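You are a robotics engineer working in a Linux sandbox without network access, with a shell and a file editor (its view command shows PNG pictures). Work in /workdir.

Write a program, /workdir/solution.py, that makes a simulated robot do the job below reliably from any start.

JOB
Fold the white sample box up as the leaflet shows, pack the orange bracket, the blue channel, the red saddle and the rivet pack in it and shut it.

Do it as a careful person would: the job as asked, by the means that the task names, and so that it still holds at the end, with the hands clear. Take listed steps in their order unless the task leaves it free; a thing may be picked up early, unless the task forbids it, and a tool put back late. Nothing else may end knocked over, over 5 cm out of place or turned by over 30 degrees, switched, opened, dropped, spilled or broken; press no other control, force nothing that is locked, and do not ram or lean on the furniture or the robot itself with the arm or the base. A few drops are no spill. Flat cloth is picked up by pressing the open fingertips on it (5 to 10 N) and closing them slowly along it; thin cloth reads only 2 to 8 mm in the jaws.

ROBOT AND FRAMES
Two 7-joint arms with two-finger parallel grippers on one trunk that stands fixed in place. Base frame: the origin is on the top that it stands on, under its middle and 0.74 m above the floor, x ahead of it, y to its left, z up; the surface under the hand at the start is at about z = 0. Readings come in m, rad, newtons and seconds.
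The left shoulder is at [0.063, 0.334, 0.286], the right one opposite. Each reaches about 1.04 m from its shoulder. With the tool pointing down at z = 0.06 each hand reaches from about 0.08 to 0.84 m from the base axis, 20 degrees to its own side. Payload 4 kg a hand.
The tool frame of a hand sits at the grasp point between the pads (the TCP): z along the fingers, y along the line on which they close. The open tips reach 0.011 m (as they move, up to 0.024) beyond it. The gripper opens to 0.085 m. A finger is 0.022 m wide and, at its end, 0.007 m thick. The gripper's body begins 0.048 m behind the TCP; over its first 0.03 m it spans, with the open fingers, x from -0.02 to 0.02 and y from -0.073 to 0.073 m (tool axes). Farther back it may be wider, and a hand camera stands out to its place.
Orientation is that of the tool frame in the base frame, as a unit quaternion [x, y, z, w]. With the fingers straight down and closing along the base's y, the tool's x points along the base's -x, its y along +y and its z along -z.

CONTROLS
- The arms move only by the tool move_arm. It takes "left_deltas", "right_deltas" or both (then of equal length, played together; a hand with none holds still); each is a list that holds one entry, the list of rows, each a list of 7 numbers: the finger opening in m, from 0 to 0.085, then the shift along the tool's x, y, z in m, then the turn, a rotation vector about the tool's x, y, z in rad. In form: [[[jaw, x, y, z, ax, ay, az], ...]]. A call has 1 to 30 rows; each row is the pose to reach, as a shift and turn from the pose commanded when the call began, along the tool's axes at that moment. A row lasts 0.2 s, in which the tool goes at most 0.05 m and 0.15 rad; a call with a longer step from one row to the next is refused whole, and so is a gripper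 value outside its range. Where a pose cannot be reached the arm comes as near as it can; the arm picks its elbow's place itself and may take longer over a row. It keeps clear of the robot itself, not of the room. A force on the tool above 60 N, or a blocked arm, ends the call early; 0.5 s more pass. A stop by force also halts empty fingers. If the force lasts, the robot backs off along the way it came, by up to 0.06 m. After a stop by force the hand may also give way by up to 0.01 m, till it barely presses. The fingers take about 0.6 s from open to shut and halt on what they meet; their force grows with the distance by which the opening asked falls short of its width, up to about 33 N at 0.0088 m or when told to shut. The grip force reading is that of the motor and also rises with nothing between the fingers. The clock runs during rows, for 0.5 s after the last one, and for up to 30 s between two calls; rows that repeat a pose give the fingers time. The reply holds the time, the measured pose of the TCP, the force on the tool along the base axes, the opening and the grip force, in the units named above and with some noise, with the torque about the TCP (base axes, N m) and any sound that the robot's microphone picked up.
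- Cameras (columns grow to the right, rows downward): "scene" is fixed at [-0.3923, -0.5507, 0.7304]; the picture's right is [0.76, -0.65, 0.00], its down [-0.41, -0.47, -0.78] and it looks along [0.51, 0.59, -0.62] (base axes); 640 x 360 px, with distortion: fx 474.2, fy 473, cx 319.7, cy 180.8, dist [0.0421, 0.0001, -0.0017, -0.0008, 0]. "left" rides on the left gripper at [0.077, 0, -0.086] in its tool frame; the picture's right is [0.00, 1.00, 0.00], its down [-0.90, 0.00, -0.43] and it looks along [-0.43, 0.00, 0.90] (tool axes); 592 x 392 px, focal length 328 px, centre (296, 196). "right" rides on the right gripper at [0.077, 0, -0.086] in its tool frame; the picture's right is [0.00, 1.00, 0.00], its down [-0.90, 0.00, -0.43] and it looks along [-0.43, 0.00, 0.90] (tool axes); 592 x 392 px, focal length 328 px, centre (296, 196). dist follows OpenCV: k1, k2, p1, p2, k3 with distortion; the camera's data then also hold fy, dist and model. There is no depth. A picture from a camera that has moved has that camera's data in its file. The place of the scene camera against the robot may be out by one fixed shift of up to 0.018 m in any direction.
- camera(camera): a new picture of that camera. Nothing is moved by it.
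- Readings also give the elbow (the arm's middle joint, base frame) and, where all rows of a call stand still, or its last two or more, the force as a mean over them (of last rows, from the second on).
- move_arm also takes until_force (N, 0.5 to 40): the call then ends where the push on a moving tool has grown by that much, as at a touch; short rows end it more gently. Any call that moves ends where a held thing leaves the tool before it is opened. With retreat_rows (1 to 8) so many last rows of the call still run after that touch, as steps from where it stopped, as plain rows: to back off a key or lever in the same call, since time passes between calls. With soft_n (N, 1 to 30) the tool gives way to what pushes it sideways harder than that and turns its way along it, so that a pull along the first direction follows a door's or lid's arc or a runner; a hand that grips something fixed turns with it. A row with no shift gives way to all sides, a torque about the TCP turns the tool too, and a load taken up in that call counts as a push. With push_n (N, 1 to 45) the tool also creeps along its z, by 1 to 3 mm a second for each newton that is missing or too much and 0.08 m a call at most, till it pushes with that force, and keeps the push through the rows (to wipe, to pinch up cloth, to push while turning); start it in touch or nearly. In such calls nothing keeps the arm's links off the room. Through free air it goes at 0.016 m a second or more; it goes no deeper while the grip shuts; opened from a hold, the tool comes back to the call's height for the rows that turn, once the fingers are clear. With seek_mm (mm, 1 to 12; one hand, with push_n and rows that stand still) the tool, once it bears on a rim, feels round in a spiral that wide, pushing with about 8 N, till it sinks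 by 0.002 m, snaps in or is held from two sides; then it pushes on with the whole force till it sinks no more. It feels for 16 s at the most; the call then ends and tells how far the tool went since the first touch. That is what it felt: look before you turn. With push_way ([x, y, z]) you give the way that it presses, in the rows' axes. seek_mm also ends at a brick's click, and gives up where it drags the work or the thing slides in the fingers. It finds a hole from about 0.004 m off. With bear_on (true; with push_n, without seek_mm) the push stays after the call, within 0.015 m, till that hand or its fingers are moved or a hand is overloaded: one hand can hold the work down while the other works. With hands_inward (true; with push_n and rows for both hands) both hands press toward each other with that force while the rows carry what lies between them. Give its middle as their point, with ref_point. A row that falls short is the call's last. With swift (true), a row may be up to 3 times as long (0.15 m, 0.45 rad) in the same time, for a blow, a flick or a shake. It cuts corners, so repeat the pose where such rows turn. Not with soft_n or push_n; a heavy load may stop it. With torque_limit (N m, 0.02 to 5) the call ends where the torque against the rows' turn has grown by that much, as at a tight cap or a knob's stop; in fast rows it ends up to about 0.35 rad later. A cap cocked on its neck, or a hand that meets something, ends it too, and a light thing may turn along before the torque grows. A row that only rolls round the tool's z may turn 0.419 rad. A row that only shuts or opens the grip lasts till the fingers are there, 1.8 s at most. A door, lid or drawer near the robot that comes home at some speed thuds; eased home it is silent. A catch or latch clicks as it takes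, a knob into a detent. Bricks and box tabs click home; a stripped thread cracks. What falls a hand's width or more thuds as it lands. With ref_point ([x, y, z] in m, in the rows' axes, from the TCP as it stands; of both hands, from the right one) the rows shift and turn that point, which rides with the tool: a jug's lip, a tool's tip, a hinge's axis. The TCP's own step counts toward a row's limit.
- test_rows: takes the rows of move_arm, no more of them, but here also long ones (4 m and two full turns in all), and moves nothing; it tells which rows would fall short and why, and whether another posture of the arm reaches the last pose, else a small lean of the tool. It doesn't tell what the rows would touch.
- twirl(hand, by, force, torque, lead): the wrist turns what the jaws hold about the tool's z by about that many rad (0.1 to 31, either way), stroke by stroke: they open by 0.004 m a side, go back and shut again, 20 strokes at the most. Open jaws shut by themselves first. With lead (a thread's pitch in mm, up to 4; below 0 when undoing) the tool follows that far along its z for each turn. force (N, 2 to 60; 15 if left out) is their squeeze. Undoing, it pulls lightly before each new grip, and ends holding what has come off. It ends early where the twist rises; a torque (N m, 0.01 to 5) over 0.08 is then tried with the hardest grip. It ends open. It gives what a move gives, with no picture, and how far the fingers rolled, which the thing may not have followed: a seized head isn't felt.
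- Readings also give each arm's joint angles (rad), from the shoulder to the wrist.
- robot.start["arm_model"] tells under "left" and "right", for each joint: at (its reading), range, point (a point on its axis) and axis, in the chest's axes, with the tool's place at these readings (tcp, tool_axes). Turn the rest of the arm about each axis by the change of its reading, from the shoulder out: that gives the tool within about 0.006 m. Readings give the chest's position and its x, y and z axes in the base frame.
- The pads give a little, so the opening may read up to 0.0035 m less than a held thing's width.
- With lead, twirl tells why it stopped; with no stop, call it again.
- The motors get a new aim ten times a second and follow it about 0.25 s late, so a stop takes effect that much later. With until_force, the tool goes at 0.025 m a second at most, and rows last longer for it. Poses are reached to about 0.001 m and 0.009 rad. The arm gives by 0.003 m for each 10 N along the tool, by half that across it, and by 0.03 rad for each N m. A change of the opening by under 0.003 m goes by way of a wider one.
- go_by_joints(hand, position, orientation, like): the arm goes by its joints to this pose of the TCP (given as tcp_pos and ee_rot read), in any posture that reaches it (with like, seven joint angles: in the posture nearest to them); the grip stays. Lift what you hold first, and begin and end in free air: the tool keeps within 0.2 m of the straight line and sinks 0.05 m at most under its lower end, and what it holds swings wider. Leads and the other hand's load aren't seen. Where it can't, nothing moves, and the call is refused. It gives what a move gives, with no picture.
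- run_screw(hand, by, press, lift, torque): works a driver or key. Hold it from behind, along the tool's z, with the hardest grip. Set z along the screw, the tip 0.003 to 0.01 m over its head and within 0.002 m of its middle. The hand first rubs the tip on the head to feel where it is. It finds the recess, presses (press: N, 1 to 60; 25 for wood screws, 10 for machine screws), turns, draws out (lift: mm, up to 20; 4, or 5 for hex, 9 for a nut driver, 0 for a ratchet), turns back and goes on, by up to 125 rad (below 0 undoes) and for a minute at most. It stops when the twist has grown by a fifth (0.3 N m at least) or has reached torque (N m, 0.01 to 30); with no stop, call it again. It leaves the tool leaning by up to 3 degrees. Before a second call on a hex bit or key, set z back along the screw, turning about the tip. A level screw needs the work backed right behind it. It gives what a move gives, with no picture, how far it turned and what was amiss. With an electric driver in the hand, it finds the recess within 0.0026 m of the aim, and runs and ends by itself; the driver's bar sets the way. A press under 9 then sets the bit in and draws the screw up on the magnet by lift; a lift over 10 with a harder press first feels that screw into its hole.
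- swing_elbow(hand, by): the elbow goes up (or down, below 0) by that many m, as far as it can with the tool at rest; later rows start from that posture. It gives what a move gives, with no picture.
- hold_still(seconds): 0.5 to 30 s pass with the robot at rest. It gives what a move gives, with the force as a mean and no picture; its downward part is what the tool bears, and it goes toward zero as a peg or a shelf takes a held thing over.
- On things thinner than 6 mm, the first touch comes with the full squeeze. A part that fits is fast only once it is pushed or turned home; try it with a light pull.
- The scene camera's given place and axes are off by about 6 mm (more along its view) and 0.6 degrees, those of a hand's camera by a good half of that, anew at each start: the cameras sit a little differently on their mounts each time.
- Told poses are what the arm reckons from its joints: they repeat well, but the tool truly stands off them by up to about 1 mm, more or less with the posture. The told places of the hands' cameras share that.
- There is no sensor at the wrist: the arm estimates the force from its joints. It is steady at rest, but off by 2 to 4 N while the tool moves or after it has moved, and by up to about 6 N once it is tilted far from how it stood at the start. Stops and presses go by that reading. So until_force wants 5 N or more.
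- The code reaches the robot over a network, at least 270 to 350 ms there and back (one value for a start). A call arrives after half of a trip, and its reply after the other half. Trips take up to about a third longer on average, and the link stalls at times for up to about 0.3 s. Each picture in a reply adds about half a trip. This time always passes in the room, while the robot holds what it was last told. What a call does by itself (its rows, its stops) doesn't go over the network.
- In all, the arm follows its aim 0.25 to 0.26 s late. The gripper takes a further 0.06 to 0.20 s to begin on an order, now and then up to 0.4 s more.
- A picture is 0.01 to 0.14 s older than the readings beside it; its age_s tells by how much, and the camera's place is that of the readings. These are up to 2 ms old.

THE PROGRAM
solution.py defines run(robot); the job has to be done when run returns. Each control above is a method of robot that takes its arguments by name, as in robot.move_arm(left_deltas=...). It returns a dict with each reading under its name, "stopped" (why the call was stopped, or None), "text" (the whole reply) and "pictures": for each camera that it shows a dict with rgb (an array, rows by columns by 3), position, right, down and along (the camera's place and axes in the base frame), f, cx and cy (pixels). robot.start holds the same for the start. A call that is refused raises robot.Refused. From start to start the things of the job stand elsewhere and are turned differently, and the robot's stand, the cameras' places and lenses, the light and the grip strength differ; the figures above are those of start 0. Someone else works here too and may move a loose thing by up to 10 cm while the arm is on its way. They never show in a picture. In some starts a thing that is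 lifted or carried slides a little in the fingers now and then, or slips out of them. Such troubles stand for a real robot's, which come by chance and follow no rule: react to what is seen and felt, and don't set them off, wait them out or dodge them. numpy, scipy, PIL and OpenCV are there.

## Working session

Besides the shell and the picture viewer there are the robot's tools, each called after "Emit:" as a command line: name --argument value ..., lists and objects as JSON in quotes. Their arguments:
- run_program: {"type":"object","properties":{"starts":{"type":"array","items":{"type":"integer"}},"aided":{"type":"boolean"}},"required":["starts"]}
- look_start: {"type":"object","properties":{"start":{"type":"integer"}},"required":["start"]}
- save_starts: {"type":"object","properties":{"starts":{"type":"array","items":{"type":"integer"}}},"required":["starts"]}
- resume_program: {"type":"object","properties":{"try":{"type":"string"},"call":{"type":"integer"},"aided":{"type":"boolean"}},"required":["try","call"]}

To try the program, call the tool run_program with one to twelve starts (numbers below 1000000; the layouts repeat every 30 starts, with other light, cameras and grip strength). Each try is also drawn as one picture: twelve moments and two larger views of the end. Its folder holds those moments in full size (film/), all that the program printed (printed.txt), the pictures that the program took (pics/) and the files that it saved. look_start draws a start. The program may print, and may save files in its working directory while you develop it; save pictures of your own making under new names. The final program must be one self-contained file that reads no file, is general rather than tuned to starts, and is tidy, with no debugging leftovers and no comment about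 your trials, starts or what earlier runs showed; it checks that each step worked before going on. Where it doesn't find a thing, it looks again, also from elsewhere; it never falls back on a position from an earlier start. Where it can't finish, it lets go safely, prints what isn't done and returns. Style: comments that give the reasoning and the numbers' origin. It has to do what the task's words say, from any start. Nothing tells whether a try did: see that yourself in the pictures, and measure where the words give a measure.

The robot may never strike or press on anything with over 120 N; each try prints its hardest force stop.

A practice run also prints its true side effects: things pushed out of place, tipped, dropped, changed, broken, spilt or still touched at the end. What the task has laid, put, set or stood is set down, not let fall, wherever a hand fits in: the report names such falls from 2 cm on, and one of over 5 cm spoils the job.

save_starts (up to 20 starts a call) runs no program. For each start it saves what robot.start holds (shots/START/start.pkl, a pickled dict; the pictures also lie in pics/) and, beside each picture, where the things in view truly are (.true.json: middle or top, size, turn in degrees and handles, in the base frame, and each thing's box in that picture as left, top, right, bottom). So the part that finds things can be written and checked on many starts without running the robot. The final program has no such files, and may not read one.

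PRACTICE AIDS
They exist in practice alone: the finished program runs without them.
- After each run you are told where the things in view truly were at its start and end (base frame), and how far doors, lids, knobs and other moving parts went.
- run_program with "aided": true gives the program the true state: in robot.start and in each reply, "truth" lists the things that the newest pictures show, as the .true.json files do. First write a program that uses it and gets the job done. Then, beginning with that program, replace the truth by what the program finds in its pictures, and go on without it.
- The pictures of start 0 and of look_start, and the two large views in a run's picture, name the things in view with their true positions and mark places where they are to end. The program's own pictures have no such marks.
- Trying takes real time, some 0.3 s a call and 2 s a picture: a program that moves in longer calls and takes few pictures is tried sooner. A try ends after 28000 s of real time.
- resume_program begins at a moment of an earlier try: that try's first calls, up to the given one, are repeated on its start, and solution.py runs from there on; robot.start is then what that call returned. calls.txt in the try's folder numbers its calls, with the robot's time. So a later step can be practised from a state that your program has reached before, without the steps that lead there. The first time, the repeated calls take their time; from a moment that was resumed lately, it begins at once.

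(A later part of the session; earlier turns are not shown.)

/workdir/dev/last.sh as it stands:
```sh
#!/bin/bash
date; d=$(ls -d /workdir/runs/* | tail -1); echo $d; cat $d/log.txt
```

```bash
/workdir/dev/last.sh | grep -v -E "^   press" | cut -c1-200; tail -3 $(ls -d /workdir/runs/* | tail -1)/calls.txt | tr '\n' ';'
```

```text
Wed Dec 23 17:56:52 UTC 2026
/workdir/runs/051_start3
#3  | 270,62,43 180 45 LS=89 RS=89 LB=89 RB=90 WT=83 IW=96 BW=45 LW=86 RW=86
pair (np.float64(0.7593365500998406), 'right', np.int64(0)) [-0.4974, -0.1658, -0.8515]
   edge 31 [7.5, -0.2, 0.1636] [1.1, -15.6, 4.0]
#13 bite e=[-0.3,-9.8,1.2] F=[2.5,-21.9,9.5] w=0.0 | 271,62,44 180 45 BW=45 FL=42 LW=86 RW=86
#15 over e=[0.3,-1.9,0.7] F=[0.9,-6.0,1.6] w=0.0 | 271,62,44 180 45 BW=45 FL=90 LW=86 RW=86
#20 flat done | 272,62,43 180 45 BW=45 FL=46 LW=86 RW=86
solo left [1.0, 1.0] [1.0, 1.0]
#26  | 272,81,2 180 0 FL=46 LW=86 RW=86
pair (np.float64(1.0), 'right', np.int64(0)) [-0.3416, -0.1346, -0.9302]
#33 50 e=[0.1,0.1,1.3] F=[1.8,-2.2,3.4] w=0.0 | 272,81,2 180 0 BW=91 LID=48 FL=45 LW=86 RW=86
#36 70 e=[-0.2,0.2,1.3] F=[0.2,-0.2,4.4] w=0.0 | 272,81,2 180 0 BW=91 LID=70 FL=45 LW=86 RW=86
#38 f75 e=[0.5,0.3,0.7] F=[0.0,-0.7,0.4] w=0.0 | 272,76,2 180 0 BW=91 LID=74 FL=50 LW=86
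#40 f110 e=[-0.4,0.2,0.3] F=[-0.7,0.2,0.2] w=0.0 | 271,63,2 180 0 BW=90 LID=77 FL=50 LW=86
#42 l76 e=[-0.1,-0.1,1.0] F=[0.4,-0.1,3.4] w=0.0 | 271,63,2 180 0 BW=91 LID=83 FL=46 LW=87
#44 l83 e=[0.2,-0.2,4.5] F=[-0.9,-3.8,11.4] w=0.0 | 272,64,2 180 0 BW=91 LID=85 FL=32 LW=87
#46 left off e=[0.4,0.1,4.4] F=[-0.7,-3.6,11.5] w=0.0 | 272,64,2 180 0 BW=91 LID=85 FL=30 LW=87
#48 down 4 e=[0.5,-2.0,9.0] F=[-3.0,-7.7,22.0] w=0.0 | 272,64,1 180 0 BW=91 LID=86 FL=18 LW=87
#50 down 9 e=[0.7,-1.4,13.3] F=[-4.0,-7.4,31.0] w=0.0 | 272,65,1 180 0 BW=91 LID=87 FL=10 LW=87
#52 down 14 e=[1.0,-1.0,18.1] F=[-6.1,-9.5,41.8] w=0.0 | 272,65,1 180 0 BW=91 LID=87 FL=8 LW=87
#55 up 3 e=[2.0,0.2,7.3] F=[0.9,-2.4,15.4] w=0.0 | 273,67,1 -180 0 BW=91 LID=87 FL=9 LW=87
#57 up -1 e=[1.8,0.2,3.8] F=[2.0,-1.4,9.1] w=0.0 | 273,67,2 -180 0 BW=91 LID=87 FL=10 LW=87
#59 up -5 e=[0.6,-0.7,0.9] F=[1.2,0.5,1.3] w=0.0 | 272,66,2 180 0 BW=90 LID=87 FL=22 LW=87
#61 up -12 e=[0.1,-0.4,-0.1] F=[1.0,-0.1,-1.0] w=0.0 | 272,68,2 180 0 BW=88 LID=80 FL=22 LW=86
#63 up -40 e=[-0.2,-0.5,0.0] F=[1.8,0.1,-0.5] w=0.0 | 271,98,2 -180 0 BW=70 LID=65 FL=22 LW=86 RW=86
#65 later | 271,98,2 -180 0 BW=70 LID=65 FL=22 LW=86 RW=86
260 630.8 s camera;261 651.9 s hold_still;262 652.3 s camera;
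```

```bash
cd /workdir && ls dev dev/src && wc -l dev/*.py dev/src/*.py
```

```text
dev:
base0.py
boxposes.json
build.sh
dbg.py
fake.py
last.sh
lib.py
mont.py
src
t.py
t0.py
tools.py

dev/src:
10_head.py
20_arm.py
30_rig.py
40_box.py
50_strokes.py
   56 dev/base0.py
   52 dev/dbg.py
    5 dev/fake.py
  381 dev/lib.py
   13 dev/mont.py
    7 dev/t.py
  262 dev/t0.py
   10 dev/tools.py
   74 dev/src/10_head.py
  112 dev/src/20_arm.py
  143 dev/src/30_rig.py
    5 dev/src/40_box.py
   47 dev/src/50_strokes.py
 1167 total
```

```bash
cd /workdir && cat dev/src/10_head.py dev/src/20_arm.py
```

```text
"""Folds the white sample box as its leaflet shows, packs the four parts and shuts it."""
import itertools

import cv2
import numpy as np
from scipy.optimize import least_squares
from scipy.spatial.transform import Rotation

HANDS = ("left", "right")
UP = np.array([0.0, 0.0, 1.0])
MM = 0.001


class Trouble(Exception):
    """A step did not go as planned; the text says what is amiss."""


# ---------------------------------------------------------------- geometry

def unit(v):
    v = np.asarray(v, float)
    return v / np.linalg.norm(v, axis=-1, keepdims=True)


def sind(degrees):
    return np.sin(np.radians(degrees))


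def cosd(degrees):
    return np.cos(np.radians(degrees))


def wrap(angle, period=360):
    """The angle nearest to zero that is the same but for whole periods."""
    return (angle + period / 2) % period - period / 2


def pose(place=(0, 0, 0), axes=np.eye(3)):
    out = np.eye(4)
    out[:3, :3], out[:3, 3] = axes, place
    return out


def turn(axis, degrees, about=(0, 0, 0)):
    """The rigid motion that turns about a line."""
    axes = Rotation.from_rotvec(unit(axis) * np.radians(degrees)).as_matrix()
    return pose(about - axes @ np.asarray(about, float), axes)


def on_table(x, y, degrees):
    return pose((x, y, 0)) @ turn(UP, degrees)


def heading(frame):
    return np.degrees(np.arctan2(frame[1, 0], frame[0, 0]))


def apply(frame, points):
    return np.asarray(points, float) @ frame[:3, :3].T + frame[:3, 3]


def raised(frame, height):
    return pose(UP * height) @ frame


def between(a, b, step, step_rad):
    """Evenly spaced poses after a up to b, none farther apart than the given steps."""
    spin = Rotation.from_matrix(a[:3, :3].T @ b[:3, :3]).as_rotvec()
    shift = b[:3, 3] - a[:3, 3]
    n = int(max(np.linalg.norm(shift) / step, np.linalg.norm(spin) / step_rad)) + 1
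    return [pose(a[:3, 3] + shift * k / n, a[:3, :3] @ Rotation.from_rotvec(spin * k / n).as_matrix())
            for k in range(1, n + 1)]


# ---------------------------------------------------------------- the robot's body

OPEN = 0.085


def tip_length(jaw):
    """How far the fingertips reach beyond the TCP.

    They ride on parallel links of 57.5 mm, which gives the stated 0.011 m open and 0.024 m shut.
    """
    return np.sqrt(0.0575 ** 2 - (jaw / 2 - 0.0055) ** 2) - 0.033


def beads(a, b, radius, count):
    """A rod as a row of balls (x, y, z, radius)."""
    return np.column_stack([np.linspace(a, b, count), np.full(count, radius)])


# The hand, in the tool frame, and the camera mast between the arms, as
# balls; both are measured from side views.
HAND_BALLS = MM * np.vstack([
    [[0, 0, 8, 16], [0, 0, -20, 22], [0, 45, -55, 24], [0, -45, -55, 24], [0, 0, -70, 26],
     [82, 0, -97, 22], [-40, 0, -100, 22], [55, 22, -152, 30], [55, -22, -152, 30]],
    beads((0, 0, -125), (0, 0, -265), 39, 5)])
MAST_BALLS = MM * np.vstack([
    [[5, 0, 30, 50], [52, 14, 108, 24], [52, -14, 108, 24]],
    beads((5, 0, 118), (-140, 0, 720), 22, 16), [[-120, 0, 840, 80]]])


def gap(a, b):
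    """The least distance between two sets of balls; leading axes are broadcast."""
    a, b = a.astype(np.float32), b.astype(np.float32)
    square = ((a[..., :3] ** 2).sum(-1)[..., None] + (b[..., :3] ** 2).sum(-1)[..., None, :]
              - 2 * a[..., :3] @ np.swapaxes(b[..., :3], -1, -2))
    return (np.sqrt(np.abs(square)) - a[..., 3, None] - b[..., None, :, 3]).min((-1, -2))


def finger_corners(jaw=0.0):
    """The corners of both fingers' ends in the tool frame: the pads and their thicker backing."""
    return np.array([[x, side * (jaw / 2 + y), tip_length(jaw) - back] for x in (-0.011, 0.011) for side in (-1, 1)
                     for y, back in ((0.0065, 0), (0.012, 0.006))])


def hand_axes(camera_way, lean=(0, 0)):
    """Tool axes, pointing down: the camera faces camera_way, then the wrist leans toward x and y (degrees)."""
    upright = turn(UP, camera_way)[:3, :3] * [1, -1, -1]
    return Rotation.from_rotvec(np.radians([-lean[1], lean[0], 0])).as_matrix() @ upright


def tip_at(place, axes, jaw=0.0):
    """The tool pose with the fingertips' middle over a place and their lowest corner at its height."""
    offset = axes[:, 2] * tip_length(jaw)
    offset[2] = (finger_corners(jaw) @ axes[2]).min()
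    return pose(place - offset, axes)


class Arm:
    """One arm as shoulder, elbow and wrist. The links' side offsets of about 0.01 m are left out."""

    SWIVELS = np.array([-40, -20, 0, 20, 40])      # degrees of elbow swing from straight up
    MOUNT = np.array([-1, -1, 1])                  # the hand sits on the last joint by half a turn

    def __init__(self, model, chest):
        points = np.array(model["point"]) + chest
        self.low, self.high = np.array(model["range"]).T
        self.low[[1, 5]] = 0       # a straight shoulder or wrist is singular, so count it as an end
        self.shoulder = np.array([*points[0, :2], points[1, 2]])
        self.upper = np.linalg.norm(points[3] - points[1])
        self.fore = np.linalg.norm(points[5] - points[3])
        self.hand = np.linalg.norm(np.array(model["tcp"]) + chest - points[5])
        # The joints are z-y-z-y-z-y-z; the rolling ones count the other way on the right arm.
        side = -np.sign(model["axis"][0][2])
        self.signs = np.array([-side, 1, side, 1, side, 1, side])
        self.foot = beads((*self.shoulder[:2], 0.04), self.shoulder, 0.052, 6)

    def postures(self, tools):
        """Joint angles for each swivel (first axis) and pose (second axis)."""
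        swivels = np.radians(np.repeat(self.SWIVELS, len(tools)))[:, None]
        tools = np.tile(tools, (len(self.SWIVELS), 1, 1))
        line = tools[:, :3, 3] - self.hand * tools[:, :3, 2] - self.shoulder
        bend = ((line ** 2).sum(1) - self.upper ** 2 - self.fore ** 2) / (2 * self.upper * self.fore)
        bend, line = np.arccos(np.clip(bend, -1, 1))[:, None], unit(line)
        hinge = Rotation.from_rotvec(line * swivels).apply(unit(np.cross(UP, line)))
        rise = np.arctan2(self.fore * np.sin(bend), self.upper + self.fore * np.cos(bend))
        upper = Rotation.from_rotvec(-hinge * rise).apply(line)
        shoulder = Rotation.from_matrix(np.stack([np.cross(hinge, upper), hinge, upper], 2))
        wrist = (shoulder * Rotation.from_euler("Y", bend)).inv() * Rotation.from_matrix(tools[:, :3, :3] * self.MOUNT)
        q = np.hstack([shoulder.as_euler("ZYZ"), bend, wrist.as_euler("ZYZ")]) * self.signs
        return q.reshape(len(self.SWIVELS), -1, 7)

    def leeway(self, q):
        """How far the joint nearest to one of its ends is from it, in rad.

        The elbow counts fourfold: its angle is fixed by the pose, so it does not wander.
        """
        return (np.minimum(q - self.low, self.high - q) * [1, 2, 1, 4, 1, 1, 1]).min(-1)

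    def balls(self, q):
        """The hand and the links as balls, for any array of postures."""
        angles = np.reshape(q, (-1, 7)) * self.signs
        upper = Rotation.from_euler("ZYZ", angles[:, :3])
        fore = upper * Rotation.from_euler("Y", angles[:, 3:4])
        axes = (fore * Rotation.from_euler("ZYZ", angles[:, 4:])).as_matrix() * self.MOUNT
        elbow = self.shoulder + upper.apply(UP * self.upper)
        wrist = elbow + fore.apply(UP * self.fore)
        hand = wrist[:, None] + (HAND_BALLS[:, :3] + UP * self.hand) @ axes.transpose(0, 2, 1)
        links = np.vstack([np.linspace(wrist, elbow, 6), np.linspace(elbow, self.shoulder, 7)[1:]])
        places = np.concatenate([hand, links.transpose(1, 0, 2)], 1)
        radii = np.broadcast_to(np.r_[HAND_BALLS[:, 3], np.full(12, 0.052)], places.shape[:2])
        return np.dstack([places, radii]).reshape(*np.shape(q)[:-1], -1, 4)
```

```bash
cd /workdir && cat dev/src/30_rig.py dev/src/40_box.py dev/src/50_strokes.py dev/dbg.py
```

```text
# ---------------------------------------------------------------- moving the hands

FAST, EASY, SLOW = 0.045, 0.012, 0.003      # m per row of 0.2 s
AMPLE = 0.03                                # m of room round an arm that needs no more thought


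def other(hand):
    return HANDS[1 - HANDS.index(hand)]


class Rig:
    """Moves the hands through poses given in the base frame."""

    def __init__(self, robot):
        self.robot = robot
        self.now = robot.start
        chest = np.array(robot.start["chest position"])
        self.arms = {h: Arm(robot.start["arm_model"][h], chest) for h in HANDS}
        self.aim = {h: self.tool(h) for h in HANDS}
        self.jaw = {h: float(np.clip(self.width(h), 0, OPEN)) for h in HANDS}
        self.room = np.array([[0.0, 0.0, -9.0, 0.0]])      # balls for what stands on the table
        self.clicks = 0

    def tool(self, hand):
        return pose(self.now[hand + "_tcp_pos"], Rotation.from_quat(self.now[hand + "_ee_rot"]).as_matrix())

    def joints(self, hand):
        return np.array(self.now[hand + "_joint angles"])

    def force(self, hand):
        return np.array(self.now[hand + "_ft_force"])

    def width(self, hand):
        return self.now[hand + "_width"]

    def wait(self, seconds):
        self.now = self.robot.hold_still(seconds=seconds)

    def play(self, paths, **options):
        """Runs rows of (pose, jaw), a list for each moving hand; tells whether a touch ended them."""
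        count = max(len(path) for path in paths.values())
        paths = {h: path + path[-1:] * (count - len(path)) for h, path in paths.items()}
        first = 0
        while first < count:
            rows = {h: self.rows(h, path[first:first + 30]) for h, path in paths.items()}
            n = min(len(r) for r in rows.values())
            self.now = self.robot.move_arm(**{h + "_deltas": [r[:n]] for h, r in rows.items()}, **options)
            first += n
            for h, path in paths.items():
                self.aim[h], self.jaw[h] = path[first - 1]
            short = "out of reach" in self.now["text"]
            if short or self.now["stopped"]:
                # The robot then counts its next rows from where the hand has got to.
                for h in paths:
                    self.aim[h] = self.tool(h)
                if short or "until_force" not in options:
                    raise Trouble(self.now["stopped"] or "a pose is out of reach")
                return True
        return False

    def rows(self, hand, path):
        """The first part of a path as rows, as far as a rotation vector tells its turn clearly."""
        rows = []
        for tool, jaw in path:
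            step = np.linalg.inv(self.aim[hand]) @ tool
            spin = Rotation.from_matrix(step[:3, :3]).as_rotvec()
            if np.linalg.norm(spin) > 2.9:
                break
            rows.append([float(jaw), *step[:3, 3].tolist(), *spin.tolist()])
        return rows

    def path(self, hand, stroke):
        """Rows through a stroke: a list of (pose, jaw, m per row)."""
        rows, last, last_jaw = [], self.aim[hand], self.jaw[hand]
        for tool, jaw, pace in stroke:
            leg = between(last, tool, pace, min(0.14, pace * 15))
            rows += zip(leg, np.linspace(last_jaw, jaw, len(leg) + 1)[1:])
            last, last_jaw = tool, jaw
        return rows

    def move(self, hand, stroke, **options):
        return self.play({hand: self.path(hand, stroke)}, **options)

    def grip(self, hand, jaw):
        self.play({hand: [(self.aim[hand], jaw)] * 3})

    def clearance(self, hand, balls):
        """The room between an arm and the mast, the arms' feet and what stands around."""
        fixed = np.vstack([MAST_BALLS, self.arms[other(hand)].foot, self.room])
        return np.minimum(gap(balls, fixed), gap(balls[..., :len(HAND_BALLS), :], self.arms[hand].foot))

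    def rate(self, hand, runs):
        """Rates equally long runs of poses: for each its ease, its postures and the balls it sweeps.

        Ease is 0 at the very limit and 1 with 0.4 rad to the joints' ends and 30 mm of room.
        """
        arm, runs = self.arms[hand], np.asarray(runs)
        q = arm.postures(runs.reshape(-1, 4, 4)).reshape(-1, *runs.shape[:2], 7)
        ease = np.minimum(arm.leeway(q).min(2) / 0.4, 1)
        ease[np.abs(np.diff(q, axis=2)).max((2, 3), initial=0) > 3] = -1      # a joint would pass its end
        best = (ease - np.abs(arm.SWIVELS)[:, None] / 500).argmax(0), np.arange(len(runs))
        balls = arm.balls(q[best])
        ease = np.minimum(ease[best], self.clearance(hand, balls).min(1) / AMPLE)
        return ease, q[best], balls.reshape(len(runs), -1, 4)

    def rest(self, hand):
        """A pose and posture out of the way: high, in front of the arm's own shoulder."""
        side = np.sign(self.arms[hand].shoulder[1])
        tool = tip_at(np.array([0.38, 0.36 * side, 0.22]), hand_axes(0))
        return tool, self.rate(hand, [[tool]])[1][0, 0]

    def way_room(self, moves, floor):
        """The least room on the way through (hand, (pose, posture)) moves made by the joints."""
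        q, room = {h: self.joints(h) for h in HANDS}, np.inf
        for hand, (_, goal) in moves:
            balls = self.arms[hand].balls(np.linspace(q[hand], goal, 16)[1:])
            still = self.arms[other(hand)].balls(q[other(hand)])
            room = min(room, self.clearance(hand, balls).min(), gap(balls, still).min(),
                       (balls[..., 2] - balls[..., 3]).min() - floor)
            q[hand] = goal
        return room

    def travel(self, goals, floor):
        """Takes hands to their (pose, posture) above the height floor, making way for each other."""
        plans = [list(order) for order in itertools.permutations(goals.items())]
        detours = [[(h, self.rest(h)) for h in order] for n in (0, 1, 2) for order in itertools.permutations(HANDS, n)]
        plan = max((detour + plan for detour in detours for plan in plans),
                   key=lambda moves: min(self.way_room(moves, floor), 0.015) - 0.002 * len(moves))
        for hand, (tool, like) in plan:
            self.jump(hand, tool, like)

    def jump(self, hand, tool, like):
        """Goes by the joints to a pose in free air; that also makes the aim exactly known."""
        try:
            self.now = self.robot.go_by_joints(hand=hand, position=tool[:3, 3].tolist(), like=like.tolist(),
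                                               orientation=Rotation.from_matrix(tool[:3, :3]).as_quat().tolist())
        except self.robot.Refused as why:
            raise Trouble(f"the {hand} arm finds no way: {why}") from None
        self.aim[hand] = self.tool(hand) if self.now["stopped"] else tool
        if self.now["stopped"]:
            raise Trouble(self.now["stopped"])


# ---------------------------------------------------------------- the box
HALF = 1.5
EAR_AT = 55.7


# ---------------------------------------------------------------- strokes
# A stroke is a list of (tool pose, jaw, pace). Those below are given in a crease's frame: origin
# on the table under the crease, x outward over the flat panel, z up; lengths are in mm.

def face_at(x, y, z, axes):
    """The shut fingers with their inward-facing side at x and their lowest corner at z."""
    tool = tip_at(MM * np.array([x, y, z]), axes)
    tool[0, 3] += MM * x - apply(tool, finger_corners()[::2])[:, 0].min()
    return tool


def bite(axes, y, length, start, end, squeeze):
    """Presses the fingers' narrow side on a panel's edge and carries it up from start to end degrees.

    The fingers are too blunt to get under the card, so friction has to lift it. The arm gives
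    about 0.5 mm for each newton, so a squeeze of 6.5 mm makes the 12 N that a flat edge needs;
    the steeper the panel, the less it takes.
    """
    def edge(angle):
        return length * cosd(angle) + HALF * sind(angle) - squeeze * np.interp(angle, (25, 60), (1, 0.2))
    stroke = [(face_at(length + 5, y, 6, axes), 0, EASY), (face_at(length + 5, y, -0.6, axes), 0, SLOW),
              (face_at(edge(start), y, -0.4, axes), 0, SLOW), (face_at(edge(start), y, -0.4, axes), 0, SLOW)]
    return stroke + [(face_at(edge(a), y, length * (sind(a) - sind(start)), axes), 0, SLOW)
                     for a in np.linspace(start, end, int((end - start) * length / 160) + 1)[1:]]


def press_over(axes, y, radius, angles):
    """Leads the fingers' lower edge over the back of a panel that is past upright."""
    return [(face_at(radius * cosd(a) + HALF * sind(a), y, HALF + radius * sind(a) - HALF * cosd(a), axes), 0, SLOW)
            for a in angles]


def ear_sweep(axes, end, side_angle, angles):
    """Leads the shut fingers round an ear's crease, on its outer face, in its side wall's frame."""
    wall = turn((0, -1, 0), side_angle, (0, 0, HALF * MM))
    stroke = []
    for angle in angles:
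        ear = wall @ turn((end, 0, 0), angle, MM * np.array([0, end * EAR_AT, HALF]))
        point, inward = apply(ear, MM * np.array([12, end * (EAR_AT + 32), 0])), ear[:3, 2]
        tool = tip_at(point, axes)
        # A leaning finger meets the ear's upper edge, 20 mm higher, before its tip touches.
        corners = apply(tool, np.vstack([finger_corners(), finger_corners()[1::2] - UP * 0.014]))
        tool[:3, 3] -= inward * ((corners - point) @ inward).max()
        stroke.append((tool, 0, 2 * SLOW))
    return stroke


# ---- dev only
import json,pickle,time as _time
_log=open('log.txt','w')
def print(*a):
    a=[x.replace(', ',',') if isinstance(x,str) else x for x in a]
    _log.write(' '.join(str(np.round(x,4).tolist()) if isinstance(x,np.ndarray) else (f'{x:.4g}' if isinstance(x,float) else str(x)) for x in a)+'\n'); _log.flush()
SH={'left side':'LS','right side':'RS','left front ear':'LF','right front ear':'RF','left back ear':'LB','right back ear':'RB','front wall':'FW','wall top':'WT','inner wall':'IW','back wall':'BW','lid':'LID','lid flap':'FL','left lid wing':'LW','right lid wing':'RW'}
TRUTH={}
class Spy:
    def __init__(s,r): s.r=r; s.start=r.start; s.Refused=r.Refused; s.n=0; s.pics=[]; s.last=None
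    def __getattr__(s,name):
        def f(**kw):
            s.n+=1
            r=getattr(s.r,name)(**kw)
            if name=='camera':
                s.pics.append((s.n,kw['camera'],r['pictures'][kw['camera']],r.get('truth'),getattr(s,'last',None)))
                for t in r.get('truth') or []: TRUTH[t['name']]=t
            elif name!='test_rows':
                s.last={k:v for k,v in r.items() if k not in('pictures','text','truth')}
                ex=[l for l in r['text'].split('\n') if not l.startswith(('left_','right_','chest','time','stops so far')) and 'joints allow' not in l]
                if name=='go_by_joints':
                    d=np.abs(np.array(kw['like'])-r[kw['hand']+'_joint angles']).max()
                    if d>0.3: print('   POSTURE',kw['hand'],np.round(kw['like'],2),r[kw['hand']+'_joint angles'])
                if ex: print(f'   [{s.n} {name}]',' / '.join(ex)[:400])
            return r
        return f
def state(robot,tag='',cams=('scene',)):
    T={}
    for cam in cams:
        r=robot.camera(camera=cam); T.update({t['name']:t for t in r['truth']})
    b=T.get('white sample box',{})
    print(f'#{robot.n}',tag,'|',','.join(str(round(x*1000)) for x in b.get('centre',[])),b.get('yaw'),b.get('tilt'),' '.join(f"{v}={T['white sample box '+k]['now']:.0f}" for k,v in SH.items() if 'white sample box '+k in T and abs(T['white sample box '+k]['now'])>0.9))
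    return T
def rep(g,tag,hands=HANDS):
    print('  ',tag,*[f"{h[0]} e={((g.tool(h)-g.aim[h])[:3,3]*1000).round(1).tolist()} F={g.force(h).tolist()} w={g.width(h)}" for h in hands])
def run(robot):
    robot=Spy(robot)
    if 'arm_model' not in robot.start: robot.start['arm_model']=ARM_MODEL
    for t in robot.start.get('truth') or []: TRUTH[t['name']]=t
    try: test(robot)
    except Exception:
        import traceback; print(traceback.format_exc()[-900:])
    finally: pickle.dump(robot.pics,open('pics.pkl','wb'))
ARM_MODEL={'left': {'at': [0.62308, 0.49323, -0.02653, 1.39015, 0.01326, 1.25873, 2.49111], 'range': [[-3.05433, 3.05433], [-2.19911, 2.19911], [-3.05433, 3.05433], [0.03491, 2.53073], [-3.05433, 3.05433], [-2.04204, 2.04204], [-3.05433, 3.05433]], 'point': [[0.06, 0.33, -0.1283], [0.0631, 0.3344, 0.0], [0.1477, 0.2814, 0.1853], [0.2248, 0.2182, 0.3707], [0.3788, 0.093, 0.3068], [0.4589, 0.0318, 0.2742], [0.4587, 0.0317, 0.1068]], 'axis': [[0.0, 0.0, -1.0], [0.5836, 0.812, 0.0], [0.3844, -0.2763, 0.8808], [0.6024, 0.7981, -0.0126], [0.7572, -0.5764, -0.3072], [0.6057, 0.7957, 0.0001], [-0.0001, 0.0003, -1.0]], 'slides': [False, False, False, False, False, False, False], 'tcp': [0.4587, 0.0317, -0.0353], 'tool_axes': [[-1.0, 0.0002, 0.0001], [0.0002, 1.0, 0.0003], [-0.0001, 0.0003, -1.0]]}, 'right': {'at': [-0.88244, 0.7477, -1.61111, 1.72892, 0.75136, 1.48248, 2.31588], 'range': [[-3.05433, 3.05433], [-2.19911, 2.19911], [-3.05433, 3.05433], [0.03491, 2.53073], [-3.05433, 3.05433], [-2.04204, 2.04204], [-3.05433, 3.05433]], 'point': [[0.06, -0.33, -0.1283], [0.0558, -0.3334, 0.0], [0.1418, -0.4479, 0.1543], [0.2295, -0.555, 0.3129], [0.3671, -0.3989, 0.2988], [0.4386, -0.3213, 0.2894], [0.4385, -0.3213, 0.1219]], 'axis': [[0.0, 0.0, 1.0], [0.7723, 0.6353, 0.0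], [-0.432, 0.5251, -0.7332], [-0.4965, 0.5402, 0.6794], [-0.6754, -0.7321, 0.0885], [-0.735, 0.6781, -0.0007], [-0.0003, 0.0007, 1.0]], 'slides': [False, False, False, False, False, False, False], 'tcp': [0.4385, -0.3214, -0.0201], 'tool_axes': [[-1.0, 0.0, -0.0003], [0.0, 1.0, -0.0007], [0.0003, -0.0007, -1.0]]}}
PIVOTS={'':('centre',0,0),' back wall':('pivot',59,0),' front wall':('pivot',-59,0),' left side':('pivot',0,96.5),' right side':('pivot',0,-96.5)}
def true_box(T):
    A=[];B=[]
    for k,(f,u,v) in PIVOTS.items():
        if 'white sample box'+k in T: A.append([u/1000,v/1000]); B.append(T['white sample box'+k][f][:2])
    A=np.array(A);B=np.array(B); a,b=A-A.mean(0),B-B.mean(0)
    t=np.degrees(np.arctan2((a[:,0]*b[:,1]-a[:,1]*b[:,0]).sum(),(a*b).sum())) if len(A)>2 else T['white sample box']['yaw']+90
    F=on_table(0,0,t); F[:2,3]=B.mean(0)-F[:2,:2]@A.mean(0); return F
```

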